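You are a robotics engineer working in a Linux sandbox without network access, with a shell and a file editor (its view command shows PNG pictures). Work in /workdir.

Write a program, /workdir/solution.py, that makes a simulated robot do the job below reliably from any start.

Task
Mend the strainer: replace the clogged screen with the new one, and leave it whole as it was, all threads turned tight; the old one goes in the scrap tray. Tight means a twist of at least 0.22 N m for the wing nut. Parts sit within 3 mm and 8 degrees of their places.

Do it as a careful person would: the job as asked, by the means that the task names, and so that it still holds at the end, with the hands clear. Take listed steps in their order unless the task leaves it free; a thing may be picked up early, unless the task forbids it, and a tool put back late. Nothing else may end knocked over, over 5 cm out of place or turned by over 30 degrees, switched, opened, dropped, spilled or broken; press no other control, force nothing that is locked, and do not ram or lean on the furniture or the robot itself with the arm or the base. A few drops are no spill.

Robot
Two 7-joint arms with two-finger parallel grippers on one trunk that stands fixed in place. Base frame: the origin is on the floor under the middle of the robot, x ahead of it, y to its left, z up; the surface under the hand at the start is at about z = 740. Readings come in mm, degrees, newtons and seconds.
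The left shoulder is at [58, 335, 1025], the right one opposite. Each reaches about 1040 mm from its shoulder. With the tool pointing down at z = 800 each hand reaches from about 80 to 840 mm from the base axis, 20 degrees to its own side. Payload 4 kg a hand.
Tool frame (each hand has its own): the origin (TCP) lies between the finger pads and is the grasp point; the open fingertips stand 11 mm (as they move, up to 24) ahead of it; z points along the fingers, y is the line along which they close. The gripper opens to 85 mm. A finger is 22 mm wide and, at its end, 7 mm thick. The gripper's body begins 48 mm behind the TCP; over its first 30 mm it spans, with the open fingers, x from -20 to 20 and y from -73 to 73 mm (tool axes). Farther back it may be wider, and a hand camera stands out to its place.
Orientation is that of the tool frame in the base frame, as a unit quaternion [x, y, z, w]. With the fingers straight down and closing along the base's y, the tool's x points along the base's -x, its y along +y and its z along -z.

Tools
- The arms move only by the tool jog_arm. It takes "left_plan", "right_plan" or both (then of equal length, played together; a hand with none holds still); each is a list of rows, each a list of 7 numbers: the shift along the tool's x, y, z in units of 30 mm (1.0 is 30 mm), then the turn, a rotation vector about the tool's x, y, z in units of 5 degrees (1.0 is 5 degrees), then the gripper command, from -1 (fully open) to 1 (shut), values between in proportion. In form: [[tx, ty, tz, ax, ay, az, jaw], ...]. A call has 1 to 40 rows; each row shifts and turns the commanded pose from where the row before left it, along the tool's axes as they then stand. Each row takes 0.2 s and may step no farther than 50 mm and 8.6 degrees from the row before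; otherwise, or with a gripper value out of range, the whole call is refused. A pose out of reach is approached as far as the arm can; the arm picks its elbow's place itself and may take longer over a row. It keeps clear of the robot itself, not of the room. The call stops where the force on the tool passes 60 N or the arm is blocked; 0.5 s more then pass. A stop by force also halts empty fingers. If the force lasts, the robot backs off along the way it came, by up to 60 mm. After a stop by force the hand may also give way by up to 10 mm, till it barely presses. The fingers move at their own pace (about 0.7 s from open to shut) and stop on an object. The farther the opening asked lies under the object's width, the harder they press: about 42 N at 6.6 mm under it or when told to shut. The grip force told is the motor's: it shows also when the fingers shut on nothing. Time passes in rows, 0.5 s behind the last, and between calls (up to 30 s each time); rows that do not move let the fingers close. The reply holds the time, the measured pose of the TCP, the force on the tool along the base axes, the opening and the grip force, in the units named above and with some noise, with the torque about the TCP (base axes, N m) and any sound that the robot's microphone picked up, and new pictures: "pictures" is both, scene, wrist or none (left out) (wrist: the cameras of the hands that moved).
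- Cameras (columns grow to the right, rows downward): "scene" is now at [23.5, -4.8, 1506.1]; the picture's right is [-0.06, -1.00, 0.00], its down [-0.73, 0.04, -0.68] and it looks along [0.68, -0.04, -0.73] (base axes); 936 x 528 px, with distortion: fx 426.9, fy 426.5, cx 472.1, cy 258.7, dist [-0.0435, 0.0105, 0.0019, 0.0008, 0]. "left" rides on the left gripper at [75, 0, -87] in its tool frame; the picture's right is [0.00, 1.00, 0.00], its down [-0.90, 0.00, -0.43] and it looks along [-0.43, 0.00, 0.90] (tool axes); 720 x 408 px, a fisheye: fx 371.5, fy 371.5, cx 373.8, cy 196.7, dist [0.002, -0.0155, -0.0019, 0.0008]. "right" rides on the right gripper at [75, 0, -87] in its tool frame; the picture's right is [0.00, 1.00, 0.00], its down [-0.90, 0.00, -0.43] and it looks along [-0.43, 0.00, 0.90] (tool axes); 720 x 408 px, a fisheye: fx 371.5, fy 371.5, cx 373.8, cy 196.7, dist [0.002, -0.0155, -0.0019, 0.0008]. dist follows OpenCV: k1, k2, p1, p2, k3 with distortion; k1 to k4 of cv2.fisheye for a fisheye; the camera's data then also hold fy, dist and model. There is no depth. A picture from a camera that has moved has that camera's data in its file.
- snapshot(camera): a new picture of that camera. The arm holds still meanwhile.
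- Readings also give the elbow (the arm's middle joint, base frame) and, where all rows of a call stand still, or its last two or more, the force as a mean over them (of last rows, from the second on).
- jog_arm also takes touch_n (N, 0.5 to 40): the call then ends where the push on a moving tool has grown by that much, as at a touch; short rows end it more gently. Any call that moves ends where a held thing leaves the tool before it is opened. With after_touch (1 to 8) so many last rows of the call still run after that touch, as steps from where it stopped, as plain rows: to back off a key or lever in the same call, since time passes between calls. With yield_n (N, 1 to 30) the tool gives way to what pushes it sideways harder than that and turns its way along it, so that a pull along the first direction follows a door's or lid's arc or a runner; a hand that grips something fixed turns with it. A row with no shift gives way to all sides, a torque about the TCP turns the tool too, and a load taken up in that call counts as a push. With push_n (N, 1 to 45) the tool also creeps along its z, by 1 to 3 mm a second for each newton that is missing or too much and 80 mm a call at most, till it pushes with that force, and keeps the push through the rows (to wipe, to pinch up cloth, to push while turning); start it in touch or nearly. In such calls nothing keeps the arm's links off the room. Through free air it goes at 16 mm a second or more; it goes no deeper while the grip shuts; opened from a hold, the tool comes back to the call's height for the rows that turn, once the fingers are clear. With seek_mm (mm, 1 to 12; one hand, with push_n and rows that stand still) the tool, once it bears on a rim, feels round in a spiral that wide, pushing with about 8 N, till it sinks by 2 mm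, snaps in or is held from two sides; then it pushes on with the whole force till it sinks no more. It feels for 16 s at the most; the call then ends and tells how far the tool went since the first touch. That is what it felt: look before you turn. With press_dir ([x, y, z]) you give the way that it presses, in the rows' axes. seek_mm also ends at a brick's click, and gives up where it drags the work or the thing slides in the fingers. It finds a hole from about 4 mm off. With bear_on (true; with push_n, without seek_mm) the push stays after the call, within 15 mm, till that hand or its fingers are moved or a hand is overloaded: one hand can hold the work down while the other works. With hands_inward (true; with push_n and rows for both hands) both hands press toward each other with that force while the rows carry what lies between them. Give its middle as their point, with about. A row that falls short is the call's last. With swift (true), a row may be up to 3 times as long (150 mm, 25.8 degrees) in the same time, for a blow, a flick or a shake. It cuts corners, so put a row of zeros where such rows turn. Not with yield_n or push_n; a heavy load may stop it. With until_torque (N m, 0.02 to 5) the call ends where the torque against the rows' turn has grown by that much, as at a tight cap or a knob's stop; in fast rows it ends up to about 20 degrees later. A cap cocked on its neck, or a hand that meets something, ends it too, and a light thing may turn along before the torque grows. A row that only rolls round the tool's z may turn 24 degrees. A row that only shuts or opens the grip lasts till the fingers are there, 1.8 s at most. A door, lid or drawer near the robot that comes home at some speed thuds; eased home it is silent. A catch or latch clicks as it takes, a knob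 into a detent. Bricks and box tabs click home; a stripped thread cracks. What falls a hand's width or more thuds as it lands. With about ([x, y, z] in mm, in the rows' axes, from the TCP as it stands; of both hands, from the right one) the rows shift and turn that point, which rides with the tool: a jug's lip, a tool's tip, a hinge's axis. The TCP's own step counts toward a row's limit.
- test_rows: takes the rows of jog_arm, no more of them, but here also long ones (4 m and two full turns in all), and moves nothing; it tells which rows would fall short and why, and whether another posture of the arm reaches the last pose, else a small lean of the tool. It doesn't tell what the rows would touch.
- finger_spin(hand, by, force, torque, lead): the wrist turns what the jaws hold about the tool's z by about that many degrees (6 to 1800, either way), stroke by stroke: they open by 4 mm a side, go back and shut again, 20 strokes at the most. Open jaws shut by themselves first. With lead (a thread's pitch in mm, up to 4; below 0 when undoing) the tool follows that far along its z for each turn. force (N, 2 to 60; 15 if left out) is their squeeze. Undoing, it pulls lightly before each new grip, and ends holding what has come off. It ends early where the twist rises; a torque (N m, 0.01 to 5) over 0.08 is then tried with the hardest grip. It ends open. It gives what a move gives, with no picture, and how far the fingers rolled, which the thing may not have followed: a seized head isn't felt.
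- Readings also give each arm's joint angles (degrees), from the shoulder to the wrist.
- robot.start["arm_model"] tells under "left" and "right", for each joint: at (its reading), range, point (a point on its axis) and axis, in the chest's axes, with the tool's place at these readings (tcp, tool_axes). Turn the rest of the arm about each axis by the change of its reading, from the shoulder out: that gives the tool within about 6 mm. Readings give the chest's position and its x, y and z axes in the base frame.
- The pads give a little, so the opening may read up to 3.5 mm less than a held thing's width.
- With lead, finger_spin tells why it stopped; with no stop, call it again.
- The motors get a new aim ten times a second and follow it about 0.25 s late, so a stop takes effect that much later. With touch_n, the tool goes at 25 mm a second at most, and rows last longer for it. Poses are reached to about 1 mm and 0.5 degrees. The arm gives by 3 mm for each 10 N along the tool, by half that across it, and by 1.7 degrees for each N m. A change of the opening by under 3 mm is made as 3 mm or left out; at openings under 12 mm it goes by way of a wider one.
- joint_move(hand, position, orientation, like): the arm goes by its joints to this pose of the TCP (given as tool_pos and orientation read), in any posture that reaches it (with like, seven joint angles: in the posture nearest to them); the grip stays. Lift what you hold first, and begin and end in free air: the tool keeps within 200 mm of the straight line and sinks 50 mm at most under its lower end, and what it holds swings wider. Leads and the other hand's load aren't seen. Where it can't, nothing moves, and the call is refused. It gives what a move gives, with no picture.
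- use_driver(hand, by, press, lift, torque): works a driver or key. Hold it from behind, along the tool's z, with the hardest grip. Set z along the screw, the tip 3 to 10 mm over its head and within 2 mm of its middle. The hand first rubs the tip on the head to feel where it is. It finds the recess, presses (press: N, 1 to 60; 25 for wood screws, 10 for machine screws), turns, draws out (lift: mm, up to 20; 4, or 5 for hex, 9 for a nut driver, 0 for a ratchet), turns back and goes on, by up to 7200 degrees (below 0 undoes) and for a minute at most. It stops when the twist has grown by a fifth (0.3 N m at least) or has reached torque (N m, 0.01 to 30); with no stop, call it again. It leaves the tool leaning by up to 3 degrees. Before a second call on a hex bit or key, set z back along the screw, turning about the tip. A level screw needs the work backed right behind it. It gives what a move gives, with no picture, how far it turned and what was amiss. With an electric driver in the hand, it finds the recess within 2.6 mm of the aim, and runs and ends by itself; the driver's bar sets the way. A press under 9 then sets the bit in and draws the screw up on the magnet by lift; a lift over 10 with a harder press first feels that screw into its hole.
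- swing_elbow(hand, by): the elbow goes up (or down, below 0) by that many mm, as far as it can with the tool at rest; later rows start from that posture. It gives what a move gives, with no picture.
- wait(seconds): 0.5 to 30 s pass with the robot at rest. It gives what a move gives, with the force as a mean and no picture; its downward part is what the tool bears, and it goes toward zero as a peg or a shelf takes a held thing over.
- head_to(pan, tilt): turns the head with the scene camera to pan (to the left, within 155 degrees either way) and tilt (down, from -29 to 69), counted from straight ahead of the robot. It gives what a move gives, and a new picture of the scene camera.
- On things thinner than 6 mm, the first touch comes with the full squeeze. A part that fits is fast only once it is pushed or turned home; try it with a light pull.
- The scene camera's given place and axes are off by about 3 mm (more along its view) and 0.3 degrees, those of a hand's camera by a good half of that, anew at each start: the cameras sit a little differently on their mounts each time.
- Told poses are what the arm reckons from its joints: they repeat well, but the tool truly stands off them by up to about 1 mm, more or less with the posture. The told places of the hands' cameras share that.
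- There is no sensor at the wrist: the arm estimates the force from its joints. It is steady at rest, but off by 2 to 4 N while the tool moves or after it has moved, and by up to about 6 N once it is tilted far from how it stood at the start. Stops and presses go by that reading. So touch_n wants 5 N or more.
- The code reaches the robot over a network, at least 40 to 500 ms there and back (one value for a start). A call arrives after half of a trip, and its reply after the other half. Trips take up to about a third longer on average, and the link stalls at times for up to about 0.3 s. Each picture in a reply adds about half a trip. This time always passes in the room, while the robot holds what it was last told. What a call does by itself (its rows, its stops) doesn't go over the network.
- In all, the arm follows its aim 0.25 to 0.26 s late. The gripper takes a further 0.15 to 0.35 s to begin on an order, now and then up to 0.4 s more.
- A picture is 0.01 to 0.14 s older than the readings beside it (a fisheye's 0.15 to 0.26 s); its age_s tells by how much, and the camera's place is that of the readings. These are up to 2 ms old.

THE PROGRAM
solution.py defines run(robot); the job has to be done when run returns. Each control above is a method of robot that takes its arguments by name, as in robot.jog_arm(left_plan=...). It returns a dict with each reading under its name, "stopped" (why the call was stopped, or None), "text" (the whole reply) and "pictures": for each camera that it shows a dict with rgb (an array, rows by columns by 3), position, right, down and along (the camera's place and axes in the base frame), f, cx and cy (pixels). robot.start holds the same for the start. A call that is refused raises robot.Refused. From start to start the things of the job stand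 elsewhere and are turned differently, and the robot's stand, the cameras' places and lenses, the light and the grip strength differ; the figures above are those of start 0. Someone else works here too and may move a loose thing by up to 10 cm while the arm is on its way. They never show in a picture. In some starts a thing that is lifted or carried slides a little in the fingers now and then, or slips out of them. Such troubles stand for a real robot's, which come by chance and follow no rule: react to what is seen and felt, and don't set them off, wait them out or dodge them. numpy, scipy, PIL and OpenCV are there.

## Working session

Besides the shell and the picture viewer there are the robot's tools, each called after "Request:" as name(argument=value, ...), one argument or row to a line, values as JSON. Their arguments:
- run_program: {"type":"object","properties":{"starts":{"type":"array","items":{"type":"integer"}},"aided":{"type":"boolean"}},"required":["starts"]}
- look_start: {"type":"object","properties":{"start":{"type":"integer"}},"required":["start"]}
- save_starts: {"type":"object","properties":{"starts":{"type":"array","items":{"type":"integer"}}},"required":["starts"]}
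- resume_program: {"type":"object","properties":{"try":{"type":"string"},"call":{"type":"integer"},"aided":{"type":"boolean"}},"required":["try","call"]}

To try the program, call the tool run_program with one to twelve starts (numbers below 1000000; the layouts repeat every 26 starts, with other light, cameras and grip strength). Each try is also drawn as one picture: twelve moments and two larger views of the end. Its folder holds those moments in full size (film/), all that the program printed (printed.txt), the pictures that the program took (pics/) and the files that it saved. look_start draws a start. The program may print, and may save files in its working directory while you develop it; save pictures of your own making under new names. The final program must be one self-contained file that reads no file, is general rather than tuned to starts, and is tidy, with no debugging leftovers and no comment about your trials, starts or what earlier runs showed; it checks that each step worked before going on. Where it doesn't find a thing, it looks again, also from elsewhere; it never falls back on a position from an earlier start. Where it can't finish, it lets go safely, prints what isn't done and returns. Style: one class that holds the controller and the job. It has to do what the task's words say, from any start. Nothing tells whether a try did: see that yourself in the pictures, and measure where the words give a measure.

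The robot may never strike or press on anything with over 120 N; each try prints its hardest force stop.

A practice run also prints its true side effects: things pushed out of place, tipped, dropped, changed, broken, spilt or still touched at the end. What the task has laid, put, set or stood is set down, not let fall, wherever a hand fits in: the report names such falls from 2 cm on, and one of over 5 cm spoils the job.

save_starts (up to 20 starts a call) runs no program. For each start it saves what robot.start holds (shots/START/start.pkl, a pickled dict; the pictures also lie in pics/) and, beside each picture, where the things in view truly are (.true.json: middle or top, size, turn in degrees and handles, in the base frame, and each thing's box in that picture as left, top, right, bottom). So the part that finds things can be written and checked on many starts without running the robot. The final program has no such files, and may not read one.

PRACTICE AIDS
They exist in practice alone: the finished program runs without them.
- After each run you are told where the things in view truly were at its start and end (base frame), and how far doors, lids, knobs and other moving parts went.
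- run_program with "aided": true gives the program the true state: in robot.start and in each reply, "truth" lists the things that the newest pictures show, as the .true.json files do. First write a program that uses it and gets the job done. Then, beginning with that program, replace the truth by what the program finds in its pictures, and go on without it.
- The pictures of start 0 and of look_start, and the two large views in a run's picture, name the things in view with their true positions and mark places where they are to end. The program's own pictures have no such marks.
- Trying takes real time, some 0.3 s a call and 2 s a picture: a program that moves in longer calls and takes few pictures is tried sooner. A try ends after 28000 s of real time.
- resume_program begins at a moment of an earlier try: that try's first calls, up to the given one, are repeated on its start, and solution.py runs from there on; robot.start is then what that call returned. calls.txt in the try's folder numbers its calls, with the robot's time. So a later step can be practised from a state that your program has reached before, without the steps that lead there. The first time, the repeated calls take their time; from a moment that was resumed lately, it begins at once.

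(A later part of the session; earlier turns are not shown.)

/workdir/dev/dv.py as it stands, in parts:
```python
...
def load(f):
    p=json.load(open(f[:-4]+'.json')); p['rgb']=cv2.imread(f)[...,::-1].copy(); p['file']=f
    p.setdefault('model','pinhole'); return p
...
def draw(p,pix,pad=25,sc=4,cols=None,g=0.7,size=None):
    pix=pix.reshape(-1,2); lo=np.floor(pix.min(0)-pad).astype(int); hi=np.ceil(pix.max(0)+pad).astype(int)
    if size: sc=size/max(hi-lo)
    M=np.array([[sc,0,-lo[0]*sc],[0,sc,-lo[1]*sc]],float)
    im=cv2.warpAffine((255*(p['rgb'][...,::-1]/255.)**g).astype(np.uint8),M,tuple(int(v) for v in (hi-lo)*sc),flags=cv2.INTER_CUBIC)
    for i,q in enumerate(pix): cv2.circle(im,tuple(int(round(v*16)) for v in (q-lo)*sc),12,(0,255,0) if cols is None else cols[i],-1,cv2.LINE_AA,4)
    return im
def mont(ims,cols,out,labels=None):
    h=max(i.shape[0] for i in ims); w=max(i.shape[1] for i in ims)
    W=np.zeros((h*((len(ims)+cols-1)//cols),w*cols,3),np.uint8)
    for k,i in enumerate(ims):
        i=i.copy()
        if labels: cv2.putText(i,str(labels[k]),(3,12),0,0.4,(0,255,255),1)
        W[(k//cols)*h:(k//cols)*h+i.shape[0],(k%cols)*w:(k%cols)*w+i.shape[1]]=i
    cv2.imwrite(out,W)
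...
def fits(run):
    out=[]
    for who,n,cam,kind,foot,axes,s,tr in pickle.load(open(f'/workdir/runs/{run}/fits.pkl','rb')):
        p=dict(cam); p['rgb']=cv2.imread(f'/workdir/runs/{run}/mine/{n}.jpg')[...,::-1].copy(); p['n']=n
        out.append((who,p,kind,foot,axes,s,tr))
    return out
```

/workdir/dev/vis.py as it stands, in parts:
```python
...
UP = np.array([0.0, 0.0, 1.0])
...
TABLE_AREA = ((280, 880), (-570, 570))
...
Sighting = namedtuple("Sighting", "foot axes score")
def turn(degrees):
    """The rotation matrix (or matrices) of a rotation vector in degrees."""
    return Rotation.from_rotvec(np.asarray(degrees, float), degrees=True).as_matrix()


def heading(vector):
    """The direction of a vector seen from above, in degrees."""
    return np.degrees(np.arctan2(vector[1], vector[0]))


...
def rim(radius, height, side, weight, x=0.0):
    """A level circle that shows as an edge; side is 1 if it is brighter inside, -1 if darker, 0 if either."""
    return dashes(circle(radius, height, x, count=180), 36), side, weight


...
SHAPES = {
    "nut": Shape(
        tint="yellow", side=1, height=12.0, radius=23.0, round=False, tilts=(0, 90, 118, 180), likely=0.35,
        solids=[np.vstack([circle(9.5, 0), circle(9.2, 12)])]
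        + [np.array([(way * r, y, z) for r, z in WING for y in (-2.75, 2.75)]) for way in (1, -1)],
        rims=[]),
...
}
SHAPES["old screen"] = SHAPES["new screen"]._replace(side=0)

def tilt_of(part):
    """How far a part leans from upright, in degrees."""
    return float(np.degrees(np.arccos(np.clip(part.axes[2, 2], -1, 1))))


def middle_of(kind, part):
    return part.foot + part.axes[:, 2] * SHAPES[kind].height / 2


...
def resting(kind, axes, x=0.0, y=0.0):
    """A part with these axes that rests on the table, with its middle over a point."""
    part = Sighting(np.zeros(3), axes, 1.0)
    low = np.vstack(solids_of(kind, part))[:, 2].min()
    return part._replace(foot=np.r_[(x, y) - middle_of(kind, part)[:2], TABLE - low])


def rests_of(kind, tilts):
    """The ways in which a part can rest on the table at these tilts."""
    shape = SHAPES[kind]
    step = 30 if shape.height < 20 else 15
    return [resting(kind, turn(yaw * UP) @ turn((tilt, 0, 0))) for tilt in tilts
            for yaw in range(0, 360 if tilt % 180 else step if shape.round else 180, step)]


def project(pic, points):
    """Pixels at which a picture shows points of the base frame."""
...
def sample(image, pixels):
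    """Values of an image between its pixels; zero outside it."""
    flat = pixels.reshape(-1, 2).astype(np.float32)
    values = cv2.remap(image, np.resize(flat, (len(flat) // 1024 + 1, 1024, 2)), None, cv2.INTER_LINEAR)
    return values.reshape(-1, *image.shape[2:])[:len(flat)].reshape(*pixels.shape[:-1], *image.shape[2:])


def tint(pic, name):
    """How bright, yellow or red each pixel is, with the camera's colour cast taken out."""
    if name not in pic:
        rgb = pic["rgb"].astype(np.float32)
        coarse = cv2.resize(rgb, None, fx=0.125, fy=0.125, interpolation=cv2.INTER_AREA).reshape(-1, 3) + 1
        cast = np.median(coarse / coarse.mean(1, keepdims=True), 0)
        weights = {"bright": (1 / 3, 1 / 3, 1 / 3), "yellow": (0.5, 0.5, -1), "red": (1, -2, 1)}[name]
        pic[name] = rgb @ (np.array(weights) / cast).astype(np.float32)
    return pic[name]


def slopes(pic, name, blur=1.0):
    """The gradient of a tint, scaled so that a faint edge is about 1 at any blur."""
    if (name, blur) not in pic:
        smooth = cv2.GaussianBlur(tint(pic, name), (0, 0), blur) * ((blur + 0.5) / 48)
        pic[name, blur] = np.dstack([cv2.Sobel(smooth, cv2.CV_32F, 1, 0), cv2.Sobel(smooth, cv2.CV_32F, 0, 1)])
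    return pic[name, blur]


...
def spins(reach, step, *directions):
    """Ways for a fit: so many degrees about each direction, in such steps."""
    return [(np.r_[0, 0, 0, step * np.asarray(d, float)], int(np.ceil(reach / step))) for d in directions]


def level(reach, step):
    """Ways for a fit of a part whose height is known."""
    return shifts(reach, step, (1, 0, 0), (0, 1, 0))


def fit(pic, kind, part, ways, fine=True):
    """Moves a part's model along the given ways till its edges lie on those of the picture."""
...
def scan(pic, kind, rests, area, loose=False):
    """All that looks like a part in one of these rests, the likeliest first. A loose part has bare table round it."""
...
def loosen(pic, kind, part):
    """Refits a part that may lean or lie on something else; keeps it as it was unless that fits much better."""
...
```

```bash
cd /workdir && cat dev/wrap.py dev/e12.py dev/mkres.py dev/lg.sh dev/sh.sh dev/dv.py dev/t_l.py dev/t_p.py
```

```text
# ---- development wrapper (logging only) ----
import sys as _sys, pickle as _pickle, time as _time, traceback as _tb, os as _os
np.set_printoptions(precision=1, suppress=True, linewidth=220)
_TR = {'t': [], 'n': 0, 'time': 0}
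_TN = {'nut': 'wing nut', 'ring': 'ring', 'new screen': 'new screen', 'old screen': 'clogged', 'housing': 'housing', 'tray': 'tray'}
def _truth(kind, foot):
    c = [t for t in _TR['t'] if (_TN[kind] in t['name'] or kind == 'ring' and 'gasket' in t['name']) and 'centre' in t]
    if not c: return ''
    t = min(c, key=lambda t: np.linalg.norm(np.array(t['centre'][:2]) - foot[:2]))
    return f"T={t['centre']} z{t.get('foot_top_z')} yaw {t['yaw']} tilt {t['tilt']}"
def _watch(call):
    W = _TR.setdefault('w', {})
    for n in {t['name'] for t in _TR['t']}:
        now = [t for t in _TR['t'] if t['name'] == n and 'centre' in t]; old = W.setdefault(n, [])
        for t in now:
            v = np.r_[t['centre'], t['tilt']]
            if not any(np.linalg.norm(v[:2] - o[:2]) < 4 and abs(v[2] - o[2]) < 10 and abs(v[3] - o[3]) < 6 for o in old[-3:] if n == 'wing nut' or o is old[-1]):
                print(f"AT #{call} {n} {t['centre']} yaw {t['yaw']} tilt {t['tilt']}"); old.append(v)
class _Robot:
    def __init__(s, r): s.r = r; s.start = r.start; s.Refused = r.Refused; s.calls = 0
    def __getattr__(s, n):
        f = getattr(s.r, n)
        def call(**k):
            r = f(**k); s.calls += 1
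            if r.get('pictures'): _TR['t'] = r.get('truth', []); _watch(s.calls)
            if 'time' in r: _TR['time'] = r['time']
            if n == 'jog_arm':
                h = 'left' if 'left_plan' in k else 'right'; m = _TR['m']
                ax = Rotation.from_quat(r[h + '_orientation']).as_matrix(); p = as_pose(r[h + '_tool_pos'], ax, m.aim[h][3])
                ex = [l[:150] for l in r['text'].split('\n') if not l.startswith(('left_', 'right_', 'time', 'chest', 'head pan')) and 'joints allow' not in l and 'changed by as much' not in l]
                fr = _sys._getframe(3); fr = fr.f_back if fr.f_code.co_name == '<genexpr>' else fr; who = fr.f_code.co_name + '<' + fr.f_back.f_code.co_name
                print(f"  #{s.calls} {r['time']} {who} {h[0]}{len(k[h + '_plan'])} {p} d={(p - m.aim[h])[:4]} F={r[h + '_wrist_force']} Tz={r[h + '_wrist_torque'][2]} w={r[h + '_grip_width']} g={r[h + '_gripper_force']} J={[int(v) for v in r[h + '_joint angles']]}", ex or '')
            return r
        return call
def _logged(f):
    def g(pic, kind, part, ways, fine=True):
        s = f(pic, kind, part, ways, fine); who = _sys._getframe(1).f_code.co_name; foot, axes = part[:2]
        if who not in ('scan', '<genexpr>', 'loosen'):
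            print(f"FIT {who}<{_sys._getframe(2).f_code.co_name} pic{pic.get('n')} {kind} {s.score:.2f} foot={s.foot} d={s.foot - foot} hd={heading(s.axes[:, 0]):.1f} tilt={tilt_of(s):.0f} mid={middle_of(kind, s)} {_truth(kind, s.foot)}")
            _TR['fits'].append((who, pic.get('n'), {k: pic[k] for k in ('position', 'right', 'down', 'along', 'f', 'fy', 'cx', 'cy', 'dist', 'model')}, kind, foot, axes, tuple(s), _TR['t']))
        return s
    return g
fit = _logged(fit)
def _scanlog(f):
    def g(pic, kind, rests, area, **k):
        r = f(pic, kind, rests, area, **k); sh = []
        for s in r:
            if not any(alike(s, o) for o in sh): sh.append(s)
        print('SCAN pic', _TR['n'], kind, *[f"{s.score:.2f}*{surround(pic, kind, s):.2f}@{middle_of(kind, s).round().astype(int)}t{tilt_of(s):.0f}h{heading(s.axes[:, 0]):.0f}" for s in sh[:4]], _truth(kind, r[0].foot) if r else '')
        _TR['scans'].append((_TR['n'], {k: pic[k] for k in CAMERA_DATA}, kind, np.array(area), [tuple(s) for s in r], _TR['t']))
        return r
    return g
scan = _scanlog(scan)
def _loosenlog(f):
    def g(pic, kind, part):
        s = f(pic, kind, part)
        if s is not part: print(f"LOOSE {kind} {part.score:.2f}->{s.score:.2f} mid={middle_of(kind, s)} tilt={tilt_of(s):.0f} x={s.axes[:, 0] * 10}")
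        return s
    return g
loosen = _loosenlog(loosen)
_DROPS = {}
class _Dev(StrainerMender):
    def jog(s, rows, **guard):
        fr = _sys._getframe(1); names = []
        while fr: names.append(fr.f_code.co_name); fr = fr.f_back
        if s.held and names[0] == 'travel' and 'let_go' not in names and 'shift' not in names:
            key = (s.held.name, [n for n in ('install', 'set_aside', 'scrap') if n in names or n == 'scrap'][0])
            if _DROPS.get(key):
                k = max(1, int(_DROPS[key].pop(0) * len(rows))); print('DROP', key, k, len(rows))
                s.opening[s.hand] = max(s.held.grip.open, 60)
                StrainerMender.jog(s, rows[:k] + [r[:6] + [s.jaw()] for r in rows[k:k + 4]] + s.still())
                s.aim[s.hand] = s.measured(near=s.yaw_by_wrist(s.hand))
                raise RuntimeError('practice drop')
        return StrainerMender.jog(s, rows, **guard)
def _hook(n):
    f = getattr(StrainerMender, n)
    def g(s, *a, **k):
        if n not in ('look', 'overview'): print(f"== {_TR['time']} {n}", *[x if isinstance(x, str) else x.__name__ for x in a if isinstance(x, str) or callable(x)])
        try: r = f(s, *a, **k)
        except RuntimeError as e: print('!!', n, e); raise
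        if n in ('look', 'overview'):
            _TR['n'] += 1; r['n'] = _TR['n']; _os.makedirs('mine', exist_ok=True); cv2.imwrite(f"mine/{r['n']}.jpg", r['rgb'][..., ::-1], [cv2.IMWRITE_JPEG_QUALITY, 97, cv2.IMWRITE_JPEG_SAMPLING_FACTOR, 0x111111])
        if n in ('choose_grip', 'free_spot'): print('   ->', r if n == 'choose_grip' else r.foot)
        if n == 'choose_shift': print('   ->', r[0], r[1].width, r[2], r[3].foot, round(tilt_of(r[3])), np.array(r[4]))
        if n == 'calibrate': print('   ->', s.mount[s.hand][0])
        if n in ('persist', 'prepare'):
            print('STATE', s.robot.calls)
            _pickle.dump({k: ({a: tuple(b) if isinstance(b, tuple) else b for a, b in v.items()} if isinstance(v, dict) else tuple(v) if isinstance(v, Sighting) else v) for k, v in vars(s).items() if k not in ('robot', 'state', 'steps', 'prepare')}, open(f'state_{s.robot.calls}.pkl', 'wb'))
        return r
    setattr(_Dev, n, g)
for _n in 'look overview calibrate prepare search examine back_on_seat choose_grip choose_shift free_spot take bring lay insert persist unscrew tighten let_go shift'.split():
    if hasattr(StrainerMender, _n): _hook(_n)
def run(robot):
    out = _sys.stdout; _sys.stdout = open('log.txt', 'w', buffering=1); _TR['fits'] = []; _TR['scans'] = []
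    if '_STATE' in globals():
        m = _Dev.__new__(_Dev); m.robot = _Robot(robot); m.robot.calls = _CALL; m.state = dict(robot.start); vars(m).update(_STATE)
        for d in (m.parts, m.seats): d.update({k: Sighting(*v) for k, v in d.items()})
        m.arms = {h: Arm(*a) for h, a in m.arms.items()}; m.prepare = lambda: None; m.base = Sighting(*m.base); m.steps = lambda: StrainerMender.steps(m)[_FROM:]
        if 'left_tool_pos' not in m.state: m.state.update(m.robot.wait(seconds=0.5))
    else: m = _Dev(_Robot(robot))
    _TR['m'] = m
    try: (globals().get('_test') or _Dev.mend)(m)
    except Exception: _tb.print_exc(file=_sys.stdout)
    _pickle.dump(_TR['fits'], open('fits.pkl', 'wb')); _pickle.dump(_TR['scans'], open('scans.pkl', 'wb')); _sys.stdout = out
    L = open('log.txt').read().split('\n')
    print('\n'.join([l[:90] for l in L if l.startswith(('Stopped', 'Trouble', 'Traceback')) and 'practice drop' not in l or 'Error' in l][:4]))
_DROPS.update({('housing','set_aside'):[0.8],('ring','set_aside'):[0.6],('old screen','scrap'):[0.15],('new screen','install'):[0.35],('ring','install'):[0.5],('housing','install'):[0.35]})
def _test(m):
    for w,a,n in StrainerMender.steps(m)[2:8]: m.persist(a,n)
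# mkres.py run_dir call step_index [extra code file] -> dev/x.py
import sys,pickle,numpy as np
S=pickle.load(open(f'{sys.argv[1]}/state_{sys.argv[2]}.pkl','rb'))
S['arms']={h:(a if len(a)==4 else (a[0],420.8,a[1]-420.8,a[2])) for h,a in S['arms'].items()}
for n in sys.argv[5:]: S['parts'][n.split('=')[0]]=(np.array(eval(n.split('=')[1]),float),np.eye(3),1.)
open('/workdir/dev/x.py','w').write(f'''
_STATE=_pickle.loads({pickle.dumps(S)!r})
_FROM={sys.argv[3]}
_CALL={sys.argv[2]}
'''+(open(sys.argv[4]).read() if len(sys.argv)>4 else ''))
print(S['arms'],S['parts'].keys(),S['hand'])
#!/bin/bash
# lg.sh run_dir [sed range] : compact log
sed -n "${2:-1,\$}p" $1/log.txt | sed 's/ J=\[[^]]*\]//; s/  */ /g; s/\[ /[/g' | cut -c1-${3:-200}
#!/bin/bash
# sh.sh run [width] : the story of the troubles
grep -n -E "^(AT|Trouble|DROP|SCAN|LOOSE|Stopped|Traceback|== [0-9.]+ (persist|shift|back_on)|   -> (left|right) |FIT sight<take|FIT sight_seated<back)|Error" $1/log.txt | sed 's/  */ /g; s/\[ /[/g; s/ z\[[^]]*\]//; s/foot=\[[^]]*\] //; s/\.0\b//g' | cut -c1-${2:-210}
import sys,json,glob,os,pickle,time
sys.path.insert(0,'/workdir/dev')
import numpy as np, cv2
np.set_printoptions(precision=2,suppress=True,linewidth=200)
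def load(f):
    p=json.load(open(f[:-4]+'.json')); p['rgb']=cv2.imread(f)[...,::-1].copy(); p['file']=f
    p.setdefault('model','pinhole'); return p
CAMAX=np.array([[0,1,0],[-0.903,0,-0.4297],[-0.4297,0,0.903]])
def toolpose(p):
    A=np.array([p['right'],p['down'],p['along']]); R=A.T@CAMAX
    return np.array(p['position'])-R@np.array([75,0,-87.]),R
def intool(p):
    q=dict(p); q['position']=np.array([75,0,-87.]); q['right'],q['down'],q['along']=CAMAX; return q
def draw(p,pix,pad=25,sc=4,cols=None,g=0.7,size=None):
    pix=pix.reshape(-1,2); lo=np.floor(pix.min(0)-pad).astype(int); hi=np.ceil(pix.max(0)+pad).astype(int)
    if size: sc=size/max(hi-lo)
    M=np.array([[sc,0,-lo[0]*sc],[0,sc,-lo[1]*sc]],float)
    im=cv2.warpAffine((255*(p['rgb'][...,::-1]/255.)**g).astype(np.uint8),M,tuple(int(v) for v in (hi-lo)*sc),flags=cv2.INTER_CUBIC)
    for i,q in enumerate(pix): cv2.circle(im,tuple(int(round(v*16)) for v in (q-lo)*sc),12,(0,255,0) if cols is None else cols[i],-1,cv2.LINE_AA,4)
    return im
def mont(ims,cols,out,labels=None):
    h=max(i.shape[0] for i in ims); w=max(i.shape[1] for i in ims)
    W=np.zeros((h*((len(ims)+cols-1)//cols),w*cols,3),np.uint8)
    for k,i in enumerate(ims):
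        i=i.copy()
        if labels: cv2.putText(i,str(labels[k]),(3,12),0,0.4,(0,255,255),1)
        W[(k//cols)*h:(k//cols)*h+i.shape[0],(k%cols)*w:(k%cols)*w+i.shape[1]]=i
    cv2.imwrite(out,W)
CAL={2:{'right':[-2.29,-1.4,4.27],'left':[-0.34,0.47,0.51]}}
def loadc(f,s=2):
    p=load(f); t,R=toolpose(p); p['tool']=(t,R)
    p['position']=np.array(p['position'])+R@np.array(CAL[s]['left' if 'left' in f else 'right']); return p
def show(p,kind,s,size=260,pad=12):
    import vis
    sh=vis.SHAPES[kind]; S=np.concatenate([vis.silhouette(p,sh.solids,s.foot,s.axes)]+[r[0] for r in sh.rims])
    return draw(p,vis.project(p,S.mean(1)@s.axes.T+s.foot),pad=pad,size=size)
def fits(run):
    out=[]
    for who,n,cam,kind,foot,axes,s,tr in pickle.load(open(f'/workdir/runs/{run}/fits.pkl','rb')):
        p=dict(cam); p['rgb']=cv2.imread(f'/workdir/runs/{run}/mine/{n}.jpg')[...,::-1].copy(); p['n']=n
        out.append((who,p,kind,foot,axes,s,tr))
    return out
from dv import *; import vis
from vis import *
def scene(run,k):
    p=load(sorted(glob.glob(f'/workdir/runs/{run}/pics/*{k}'))[-1])
    for q in('position','right','down','along'): p[q]=np.array(p[q])
    return p
for run,k,kind in (('021_start107','scene.png','housing'),('021_start105','scene.png','nut'),('021_start107','scene.png','new screen'),('021_start107','left.png','housing')):
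    p=scene(run,k); t=time.time(); print(p['file'],table_tint(p,'bright'))
    r=scan(p,kind,rests_of(kind,SHAPES[kind].tilts),TABLE_AREA,True)
    print(kind,round(time.time()-t),*[(round(s.score,2),round(surround(p,kind,s),2),middle_of(kind,s).round().tolist(),round(tilt_of(s)),round(heading(s.axes[:,0]))) for s in r[:6]],sep='\n  ')
import pickle,numpy as np,sys,time,collections
exec(open('/workdir/dev/vis.py').read()); exec(open('/workdir/dev/job.py').read())
np.set_printoptions(precision=0,suppress=True,linewidth=200)
def mender(run,call):
    S=pickle.load(open(f'/workdir/runs/{run}/state_{call}.pkl','rb')); m=StrainerMender.__new__(StrainerMender); vars(m).update(S)
    m.arms={h:Arm(*(a if len(a)==4 else (a[0],420.8,314.5,a[2]))) for h,a in m.arms.items()}
    for d in(m.parts,m.seats): d.update({k:Sighting(*v) for k,v in d.items()})
    m.base=Sighting(*m.base); m.use=lambda h:setattr(m,'hand',h); return m
if __name__=='__main__':
    rng=np.random.default_rng(0)
    for name,tilt,call,spread in (('left nut',118,118,130),('left nut',0,118,130),('housing',90,232,110),('new screen',90,273,130),('ring',0,251,130)):
        m=mender('021_start104',call); kind=kind_of(name); C=collections.Counter(); t=time.time(); bad=[]
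        if name=='left nut': m.parts.pop(name)
        H=m.height_map(0,[name])
        while sum(C.values())<int(sys.argv[1]):
            xy=m.base.foot[:2]+(-70,40)+rng.normal(0,spread,2); p=resting(kind,turn(rng.uniform(0,360)*UP)@turn((tilt,0,0)),*xy)
            if xy[0]<280 or map_values(H,np.vstack(solids_of(kind,p))).max()>TABLE: continue
            m.parts[name]=p; seq=''
            for k in range(4):
                if m.stands(name) and m.choose_grip(name,m.seats[name]): break
                try: hand,grip,pose,goal,ang=m.choose_shift(name)
                except RuntimeError: seq+='X'; bad.append((middle_of(kind,m.parts[name])[:2]-m.base.foot[:2],round(heading(m.parts[name].axes[:,0])))); break
                seq+='U' if tilt_of(goal)<25 and not m.stands(name) else 's'
                m.parts[name]=goal if tilt_of(goal)>25 else resting(kind,turn(heading(goal.axes[:,0])*UP),*goal.foot[:2])
            C[seq]+=1
        print(name,tilt,dict(C),round(time.time()-t),*bad,flush=True)
```

```bash
cd /workdir && grep -n "out of reach" runs/024_start105/log.txt | head -5 | cut -c1-120; sed -n 150,215p runs/024_start105/log.txt | grep -v "^SCAN\|^FIT" | sed 's/  */ /g; s/\[ /[/g; s/F=\[[^]]*\]//; s/Tz=.*J=/J=/' | cut -c1-330
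```

```text
206:  #330 960.5 travel<look_closely r18 [629.1 -62.7 956.5  -0.2  13.4   0. ] d=[-36.1 -41.6  34.3  -0.2] F=[0.6, -0.6,
207:!! examine a pose was out of reach
208:!! search a pose was out of reach
209:Trouble with the old screen: a pose was out of reach.
213:  #332 962.1 travel<views r6 [622.1 -61.2 960.7  -0.8  12.9  -0. ] d=[152.1 -61.2 -79.3  -0.8] F=[2.8, 2.0, -1.4] Tz
 #287 766.6 travel<look_closely l18 [557.4 248. 922.3 0. 15.2 -0.5] d=[-0. 0.2 0.1 0. ]  J=[-29, 41, -65, 101, 54, 56, 124] 
 #289 769.7 travel<park l10 [300.5 429.1 1081.8 0. -0.2 0.3] d=[0.5 -0.9 1.8 0. ]  J=[-97, 34, -117, 104, 30, 92, 156] 
 #290 772.0 travel<views r8 [300.5 -159. 1038.9 -0.1 0.2 -0.2] d=[0.5 -0.1 -1.1 -0.1]  J=[4, 0, -31, 107, 0, 72, 144] 
== 772.0 examine old screen
 #292 796.9 travel<park r8 [300.5 -430. 1080. 0. -0.2 -0.1] d=[0.5 0. 0. 0. ]  J=[59, -21, 57, 107, 18, 84, 175] 
 #293 797.7 look_closely<examine l1 [300.7 429. 1081.8 0. -0.2 0.3] d=[0.7 -1. 1.8 0. ]  J=[-97, 34, -117, 104, 30, 92, 156] 
 #294 802.5 travel<look_closely l20 [549.7 207.8 921.7 135. 15.1 0.3] d=[0.4 0.2 -0.5 0. ]  J=[4, 45, -28, 68, 23, 85, 12] 
== 802.5 examine old screen
 #296 807.4 travel<park l11 [298.7 428.7 1079.7 135. -0.1 -0. ] d=[-1.3 -1.3 -0.3 -0. ]  J=[-45, -7, -19, 106, -2, 80, 71] 
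 #297 808.2 look_closely<examine r1 [300.5 -429.9 1080. 0. -0.2 -0.2] d=[0.5 0.1 0. 0. ]  J=[58, -21, 57, 107, 18, 84, 175] 
 #298 811.1 travel<look_closely r10 [487.3 -202.1 922.6 0.1 14.9 0.3] d=[-0.6 1.7 0.4 0.1]  J=[153, -28, 119, 113, 45, 46, 121] 
LOOSE old screen 0.35->0.49 mid=[480.1 -143.6 783.9] tilt=1 x=[10. -0. -0.2]
 #300 815.4 travel<park r10 [299.6 -430.2 1080.8 -0.2 0.2 -0.1] d=[-0.4 -0.2 0.8 -0.2]  J=[75, -33, 57, 107, 28, 91, 157] 
 #301 819.8 travel<views l18 [525.2 52.8 1040.2 0.6 0. 0.1] d=[2.2 1.7 0.2 0.6]  J=[7, 41, -51, 61, 31, 90, 128] 
== 819.8 examine old screen
 #303 854.0 travel<park l13 [302.1 430.1 1079.4 -0.5 0.2 -0.1] d=[2.1 0.1 -0.6 -0.5]  J=[-102, 29, -115, 105, 26, 88, 163] 
 #304 854.9 look_closely<examine r1 [299.8 -430.2 1080.9 -0.2 0.1 -0.1] d=[-0.2 -0.2 0.9 -0.2]  J=[75, -33, 57, 107, 28, 91, 157] 
 #305 858.5 travel<look_closely r12 [463.5 -78.8 945.3 0.2 14.8 -0. ] d=[-1.2 1.3 -1. 0.2]  J=[173, -31, 118, 104, 47, 57, 105] 
== 858.5 examine old screen
 #307 864.8 travel<park r12 [299.3 -430.6 1080.4 -0.2 0.2 0. ] d=[-0.7 -0.6 0.4 -0.2]  J=[83, -41, 54, 107, 32, 97, 147] 
 #308 865.6 look_closely<examine l1 [302.2 430.4 1079.3 -0.5 0.3 -0.1] d=[2.2 0.4 -0.7 -0.5]  J=[-102, 29, -115, 105, 26, 88, 163] 
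 #309 868.6 travel<look_closely l8 [471.6 277.7 921.9 0.2 14.7 0.2] d=[-0.6 1.9 -0.3 0.2]  J=[-40, 30, -68, 116, 48, 47, 125] 
 #311 872.4 travel<park l8 [300.1 430.6 1079.7 -0.3 0.2 -0.2] d=[0.1 0.6 -0.3 -0.3]  J=[-97, 35, -117, 105, 30, 92, 156] 
 #312 875.9 travel<views r12 [522.3 -68.5 1039.6 0.3 -0.1 0.1] d=[-0.7 0.4 -0.4 0.3]  J=[175, -49, 101, 66, 48, 97, 119] 
== 875.9 examine old screen
 #314 905.1 look_closely<examine r1 [522.2 -68.8 1039.9 0.3 -0.1 0.1] d=[-0.8 0.1 -0.1 0.3]  J=[175, -49, 101, 66, 48, 97, 119] 
 #315 906.7 travel<look_closely r4 [460.2 -106.6 946.7 -0.1 15.2 0.1] d=[-0.9 0. 0.4 -0.1]  J=[162, -41, 98, 108, 59, 68, 95] 
== 906.7 examine old screen
 #317 912.5 travel<park r11 [299.9 -428.9 1080.4 -0.1 -0.3 0.1] d=[-0.1 1.1 0.4 -0.1]  J=[93, -49, 50, 107, 36, 105, 135] 
 #318 913.3 look_closely<examine l1 [300.2 430.5 1079.7 -0.3 0.1 -0.1] d=[0.2 0.5 -0.3 -0.3]  J=[-97, 35, -117, 105, 30, 92, 156] 
 #319 919.2 travel<look_closely l26 [552.1 239.7 922.3 180.1 15.1 0.2] d=[1.1 0.5 0.1 0.1]  J=[-5, 46, -28, 67, 15, 85, -21] 
!! search the old screen was not found
Trouble with the old screen: the old screen was not found.
== 919.2 let_go
 #321 922.6 let_go<g l1 [552.1 239.9 922.4 180. 15.1 0.3] d=[1.1 0.7 0.2 0. ]  J=[-5, 46, -28, 67, 15, 85, -21] 
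 #322 924.0 let_go<g l4 [551.8 240.1 952.5 180. 15.1 0.3] d=[0.8 0.9 0.3 0. ]  J=[-4, 44, -28, 64, 14, 89, -21] 
== 924.0 search old screen
 #323 926.6 travel<park l10 [299.7 428.1 1080.8 180. -0.1 -0.3] d=[-0.3 -1.9 0.8 0. ]  J=[-46, -7, -20, 106, -2, 80, 26] 
== 926.6 examine old screen
 #325 947.1 look_closely<examine l1 [299.7 428.1 1080.8 180. 0. -0.3] d=[-0.3 -1.9 0.8 0. ]  J=[-46, -7, -20, 106, -2, 80, 26] 
 #326 950.1 travel<look_closely l11 [550.9 192.2 922.5 135.2 15.1 0.2] d=[1. 0.3 0.3 0.2]  J=[3, 47, -35, 66, 28, 88, 8] 
== 950.1 examine old screen
 #328 955.6 travel<park l11 [298.6 430.3 1079.3 135. -0.2 -0.1] d=[-1.4 0.3 -0.7 -0. ]  J=[-57, -7, -28, 106, -3, 80, 74] 
 #329 956.4 look_closely<examine r1 [300.2 -428.7 1080.5 -0.1 -0.3 0.1] d=[0.2 1.3 0.5 -0.1]  J=[93, -49, 50, 107, 36, 105, 135] 
 #330 960.5 travel<look_closely r18 [629.1 -62.7 956.5 -0.2 13.4 0. ] d=[-36.1 -41.6 34.3 -0.2]  J=[175, -62, 94, 70, 74, 89, 114] ['right hand out of reach, approached as far as the arm can: row 14 (row 14: joint 1 at its end (1 is at the shoulder); short by 19.0 mm and 1.0 degrees']
!! examine a pose was out of reach
!! search a pose was out of reach
Trouble with the old screen: a pose was out of reach.
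== 960.5 let_go
 #331 961.3 let_go<g r1 [629. -62.8 956.8 -0.2 13.4 0. ] d=[-0.1 -0.1 0.3 -0. ]  J=[175, -62, 94, 70, 74, 89, 114] 
== 961.3 search old screen
 #332 962.1 travel<views r6 [622.1 -61.2 960.7 -0.8 12.9 -0. ] d=[152.1 -61.2 -79.3 -0.8]  J=[175, -61, 94, 70, 73, 90, 113] ['right hand out of reach, approached as far as the arm can: row 1 (row 1: joint 1 at its end (1 is at the shoulder); short by 30.0 mm and 2.0 degrees)']
!! search a pose was out of reach
Trouble with the old screen: a pose was out of reach.
```

```bash
cd /workdir && cat > dev/t_q.py <<'E'
from dv import *; import vis
from vis import *
S=pickle.load(open('/workdir/runs/024_start105/scans.pkl','rb'))
true=resting('old screen',turn(-73*UP)@turn((98,0,0)),553,-31)
ims=[];L=[]
for n,cam,kind,area,res,tr in S:
    if kind!='old screen': continue
    p=dict(cam); p['rgb']=cv2.imread(f'/workdir/runs/024_start105/mine/{n}.jpg')[...,::-1].copy()
    c=project(p,np.array([553,-31,763.]))
    h,w=p['rgb'].shape[:2]
    if 0<c[0]<w and 0<c[1]<h:
        d=np.linalg.norm(p['position']-[553,-31,763]); r=80*p['f']/d
        ims.append(draw(p,np.array([c-r,c+r]),pad=0,size=240)[:240,:240]); L.append(f'{n} {d:.0f}')
mont(ims[:18],6,'/workdir/v/a.png',L)
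E
cd dev && python3 t_q.py
```

```text
(no output)
```

View /workdir/v/a.png

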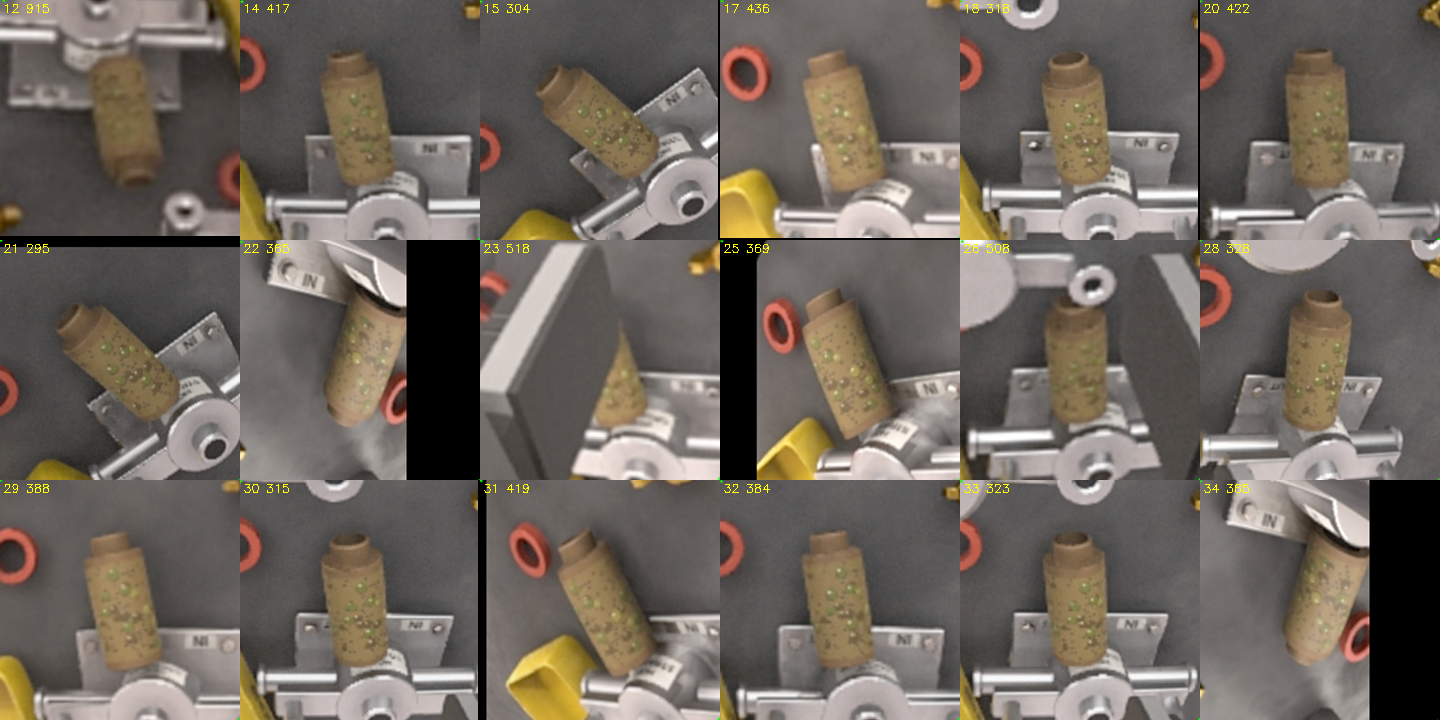

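```bash
cd /workdir && cat > dev/t_q.py <<'E'
from dv import *; import vis
from vis import *
S=pickle.load(open('/workdir/runs/024_start105/scans.pkl','rb'))
true=resting('old screen',turn(-73*UP)@turn((98,0,0)),553,-31)
old=SHAPES['old screen']
def olive(p):
    y=cv2.GaussianBlur(tint(p,'yellow'),(0,0),0.7); b=cv2.GaussianBlur(tint(p,'bright'),(0,0),0.7)+10; return y/b
for n,cam,kind,area,res,tr in S[::3]:
    if kind!='old screen': continue
    p=dict(cam); p['rgb']=cv2.imread(f'/workdir/runs/024_start105/mine/{n}.jpg')[...,::-1].copy()
    out=[]
    for t,side in (('bright',0),('yellow',1),('yellow',0)):
        SHAPES['old screen']=old._replace(tint=t,side=side,rims=[])
        s=fit(p,'old screen',true,level(8,2)+spins(8,4,UP)); out.append(f'{t}{side} {s.score:.2f}')
    c=project(p,np.array([[553,-31,763.],[560,120,740],[630,-160,760]]))
    print(n,out,sample(tint(p,'yellow'),c),sample(olive(p),c))
print([ (t['name'],t.get('centre')) for t in tr])
# upright cases
import collections
R=collections.defaultdict(list)
for k in range(100,112):
    for i,(who,p,kind,foot,axes,s,tr) in enumerate([f for f in fits(f'021_start{k}') if f[2]=='old screen']):
        s=Sighting(*s); row=[]
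        for t,side,rims in (('bright',0,old.rims),('yellow',1,[]),('yellow',0,[])):
            SHAPES['old screen']=old._replace(tint=t,side=side,rims=rims)
            q=fit(p,'old screen',s,level(5,1)); row+=[q.score,np.linalg.norm(q.foot-s.foot)]
        R[i,who].append(row)
for k,v in R.items(): v=np.array(v); print(k,len(v),'min',v.min(0),'med',np.median(v,0),'max',v.max(0))
E
cd dev && python3 t_q.py
```

```text
14 ['bright0 0.31', 'yellow1 0.59', 'yellow0 0.53'] [40.29 -0.49 87.4 ] [ 0.46 -0.    0.87]
17 ['bright0 0.38', 'yellow1 0.65', 'yellow0 0.55'] [ 57.5   -2.65 109.13] [ 0.47 -0.02  0.9 ]
20 ['bright0 0.33', 'yellow1 0.59', 'yellow0 0.52'] [40.83 -1.54 90.63] [ 0.5  -0.02  0.88]
23 ['bright0 0.19', 'yellow1 0.31', 'yellow0 0.28'] [1.57 0.65 1.68] [0.02 0.01 0.02]
26 ['bright0 0.28', 'yellow1 0.56', 'yellow0 0.50'] [ 46.78   0.65 112.77] [0.5  0.01 0.95]
29 ['bright0 0.37', 'yellow1 0.63', 'yellow0 0.51'] [47.42  0.49 89.35] [0.43 0.   0.83]
32 ['bright0 0.37', 'yellow1 0.63', 'yellow0 0.53'] [45.19 -1.98 88.32] [ 0.43 -0.02  0.82]
35 ['bright0 0.25', 'yellow1 0.57', 'yellow0 0.50'] [33.55 -1.26 85.81] [ 0.46 -0.02  0.91]
38 ['bright0 0.32', 'yellow1 0.61', 'yellow0 0.55'] [ 50.11  -1.96 109.47] [ 0.48 -0.02  0.92]
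[('new screen', [502.0, 215.0, 783.0]), ('screen gasket', [523.0, -114.0, 744.0]), ('strainer housing', [430.0, -122.0, 795.0]), ('wing nut', [480.0, 59.0, 752.0]), ('wing nut', [349.0, 58.0, 748.0]), ('clogged screen', [553.0, -31.0, 763.0]), ('scrap tray', None), ('scrap tray', [684.0, -151.0, 757.0])]
(0, 'sight') 11 min [0.58 0.   0.48 0.06 0.44 0.04] med [0.62 0.   0.53 0.22 0.47 0.2 ] max [0.71 0.03 0.58 0.48 0.53 0.45]
(1, 'sight') 11 min [0.5  0.   0.38 0.02 0.36 0.07] med [0.55 0.   0.5  0.27 0.46 0.27] max [0.64 0.04 0.55 0.52 0.51 0.53]
(2, 'sight') 11 min [ 0.56  0.   -0.07  6.06  0.52  0.04] med [ 0.59  0.01 -0.01  8.22  0.62  0.48] max [0.63 0.09 0.01 9.38 0.67 0.66]
```

```bash
cd /workdir && python3 - <<'E'
import re
s=open('dev/vis.py').read()
old=s[s.index('def tint(pic, name):'):s.index('def slopes(')]
new='''def tint(pic, name):
    """How bright, yellow, olive or red each pixel is, with the camera's colour cast taken out."""
    if name not in pic:
        rgb = pic["rgb"].astype(np.float32)
        coarse = cv2.resize(rgb, None, fx=0.125, fy=0.125, interpolation=cv2.INTER_AREA).reshape(-1, 3) + 1
        red, green, blue = cv2.split(rgb / np.median(coarse / coarse.mean(1, keepdims=True), 0))
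        bright, yellow = (red + green + blue) / 3, (red + green) / 2 - blue
        pic.update(bright=bright, yellow=yellow, red=red + blue - 2 * green,
                   olive=1.5 * np.clip(np.minimum(green - blue, 0.8 * bright - (green - blue)), 0, None))
    return pic[name]


'''
s=s.replace(old,new)
open('dev/vis.py','w').write(s)
E
cd dev && sed -i "s/(('bright',0),('yellow',1),('yellow',0))/(('yellow',1),('olive',1))/; s/(('bright',0,old.rims),('yellow',1,\[\]),('yellow',0,\[\]))/(('bright',0,old.rims),('olive',1,[]))/; s/sample(olive(p),c))/sample(tint(p,'olive'),c)); ims.append(cv2.cvtColor(np.clip(tint(p,'olive')*3+30,0,255).astype(np.uint8),cv2.COLOR_GRAY2BGR))/; s/^old=SHAPES/ims=[];old=SHAPES/" t_q.py && echo "mont([cv2.resize(i,None,fx=.7,fy=.7) for i in ims[:4]+[cv2.cvtColor(np.clip(tint(f[1],'olive')*3+30,0,255).astype(np.uint8),cv2.COLOR_GRAY2BGR) for k in (100,103) for f in fits(f'021_start{k}') if f[2]=='old screen'][:5]],3,'/workdir/v/a.png')" >> t_q.py && python3 t_q.py
```

```text
14 ['yellow1 0.59', 'olive1 0.60'] [40.29 -0.49 87.4 ] [44.43  0.75  1.34]
17 ['yellow1 0.65', 'olive1 0.67'] [ 57.5   -2.65 109.13] [64.98  0.    0.  ]
20 ['yellow1 0.59', 'olive1 0.60'] [40.83 -1.54 90.63] [30.31  0.    0.42]
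23 ['yellow1 0.31', 'olive1 0.32'] [1.57 0.65 1.68] [2.07 0.   2.57]
26 ['yellow1 0.56', 'olive1 0.56'] [ 46.78   0.65 112.77] [42.7   0.42  0.  ]
29 ['yellow1 0.63', 'olive1 0.64'] [47.42  0.49 89.35] [56.35  0.88  7.48]
32 ['yellow1 0.63', 'olive1 0.64'] [45.19 -1.98 88.32] [53.1   0.    9.95]
35 ['yellow1 0.57', 'olive1 0.58'] [33.55 -1.26 85.81] [32.66  0.07  0.  ]
38 ['yellow1 0.61', 'olive1 0.62'] [ 50.11  -1.96 109.47] [53.98  0.    0.  ]
[('new screen', [502.0, 215.0, 783.0]), ('screen gasket', [523.0, -114.0, 744.0]), ('strainer housing', [430.0, -122.0, 795.0]), ('wing nut', [480.0, 59.0, 752.0]), ('wing nut', [349.0, 58.0, 748.0]), ('clogged screen', [553.0, -31.0, 763.0]), ('scrap tray', None), ('scrap tray', [684.0, -151.0, 757.0])]
(0, 'sight') 11 min [0.58 0.   0.48 0.06] med [0.62 0.   0.55 0.21] max [0.71 0.03 0.61 0.51]
(1, 'sight') 11 min [0.5  0.   0.37 0.05] med [0.55 0.   0.52 0.28] max [0.64 0.04 0.58 0.49]
(2, 'sight') 11 min [0.56 0.   0.42 0.2 ] med [0.59 0.01 0.54 0.57] max [0.63 0.09 0.6  2.02]
```

View /workdir/v/a.png

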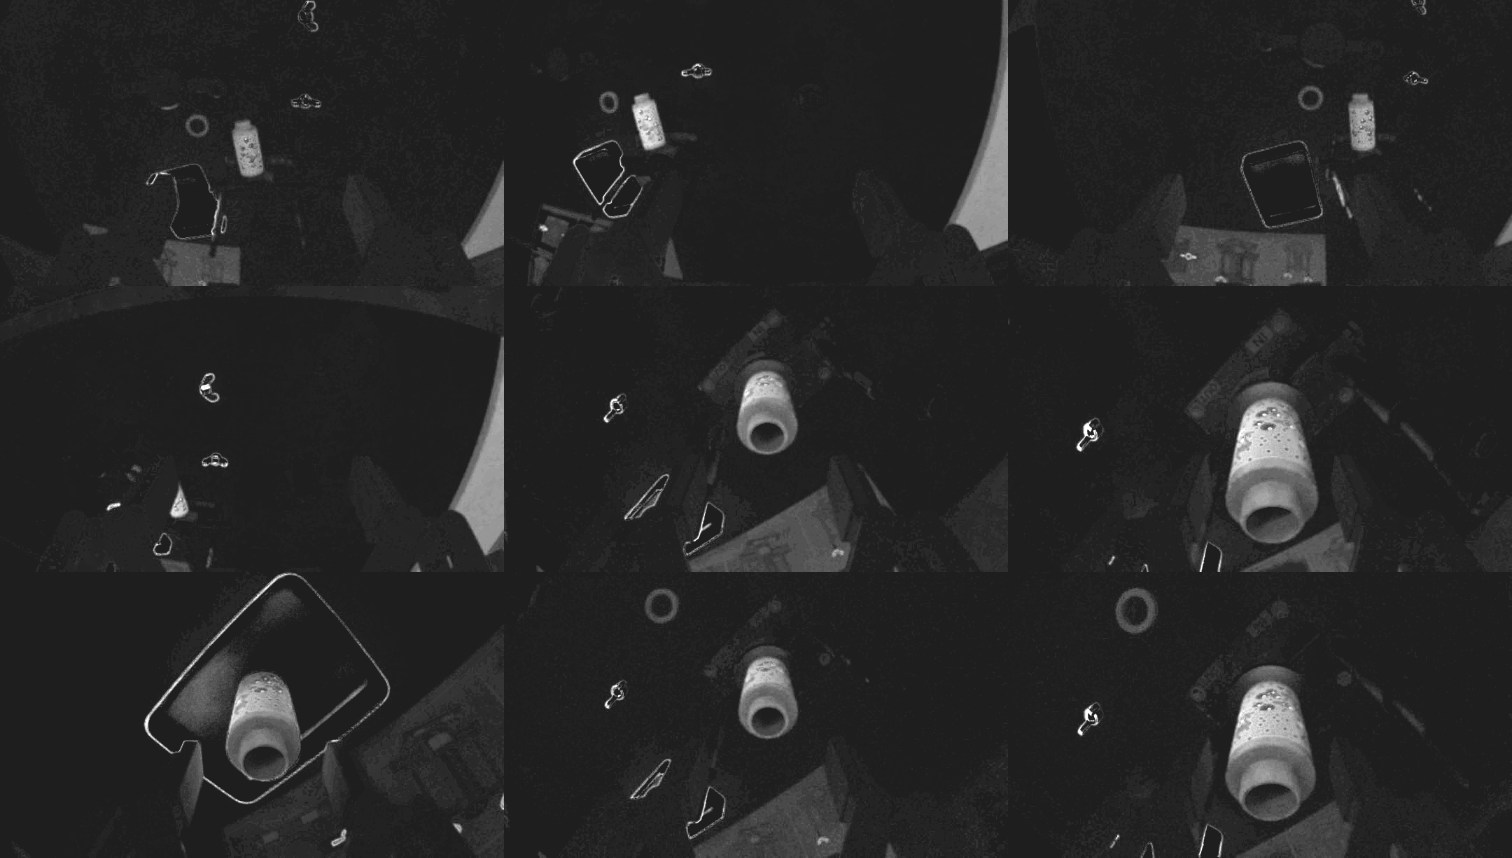

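```bash
cd /workdir && python3 - <<'E'
s=open('dev/vis.py').read()
s=s.replace('''SHAPES["old screen"] = SHAPES["new screen"]._replace(side=0)''','''SHAPES["old screen"] = SHAPES["new screen"]._replace(tint="olive", rims=[rim(10, 87, -1, 0.5)])''')
open('dev/vis.py','w').write(s)
E
cd dev && cat > t_q.py <<'E'
from dv import *; import vis
from vis import *
S=pickle.load(open('/workdir/runs/024_start105/scans.pkl','rb'))
for n,cam,kind,area,res,tr in [s for s in S if s[2]=='old screen'][:7]:
    p=dict(cam); p['rgb']=cv2.imread(f'/workdir/runs/024_start105/mine/{n}.jpg')[...,::-1].copy(); t=time.time()
    r=scan(p,kind,rests_of(kind,(0,90)),TABLE_AREA)
    l=loosen(p,kind,r[0]) if r else None
    print(n,round(time.time()-t),*[f"{s.score:.2f}@{middle_of(kind,s).round().astype(int)}t{tilt_of(s):.0f}h{heading(s.axes[:,0]):.0f}" for s in r[:3]+[l] if s])
import collections
R=collections.defaultdict(list)
for k in range(100,112):
    for i,(who,p,kind,foot,axes,s,tr) in enumerate([f for f in fits(f'021_start{k}') if f[2]=='old screen']):
        s=Sighting(*s); q=fit(p,'old screen',s._replace(foot=s.foot+(2,-2,0)),level(5,1))
        R[i,who].append([q.score,np.linalg.norm(q.foot-s.foot)])
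for k,v in R.items(): v=np.array(v); print(k,len(v),'min',v.min(0),'med',np.median(v,0),'max',v.max(0))
E
python3 t_q.py
```

```text
12 7 0.59@[562 -32 759]t90h98 0.58@[562 -32 759]t90h98 0.51@[557 -36 759]t90h98 0.59@[562 -32 759]t90h98
13 7 0.26@[ 663 -202  759]t90h107 0.24@[ 662 -202  759]t90h-73 0.24@[ 733 -149  759]t90h46 0.26@[ 663 -202  759]t90h107
14 11 0.53@[560 -32 759]t90h99 0.36@[548 -34 759]t90h-81 0.34@[544 -35 759]t90h100 0.53@[560 -32 759]t90h99
15 8 0.54@[562 -31 759]t90h98 0.54@[562 -31 759]t90h98 0.31@[598 -26 759]t90h98 0.54@[562 -31 759]t90h98
16 5 0.15@[344  88 759]t90h33 0.15@[320  65 759]t90h-89 0.14@[369  27 759]t90h-0 0.15@[344  88 759]t90h33
17 12 0.69@[554 -32 759]t90h-84 0.56@[568 -30 759]t90h96 0.54@[557 -31 759]t90h97 0.69@[554 -32 759]t90h-84
18 14 0.63@[565 -31 759]t90h100 0.44@[586 -28 759]t90h99 0.38@[550 -33 759]t90h-81 0.63@[565 -31 759]t90h100
(0, 'sight') 11 min [0.51 0.02] med [0.56 0.22] max [0.6 0.3]
(1, 'sight') 11 min [0.33 0.05] med [0.48 0.3 ] max [0.52 0.61]
(2, 'sight') 11 min [0.34 0.08] med [0.52 0.35] max [0.55 1.52]
```

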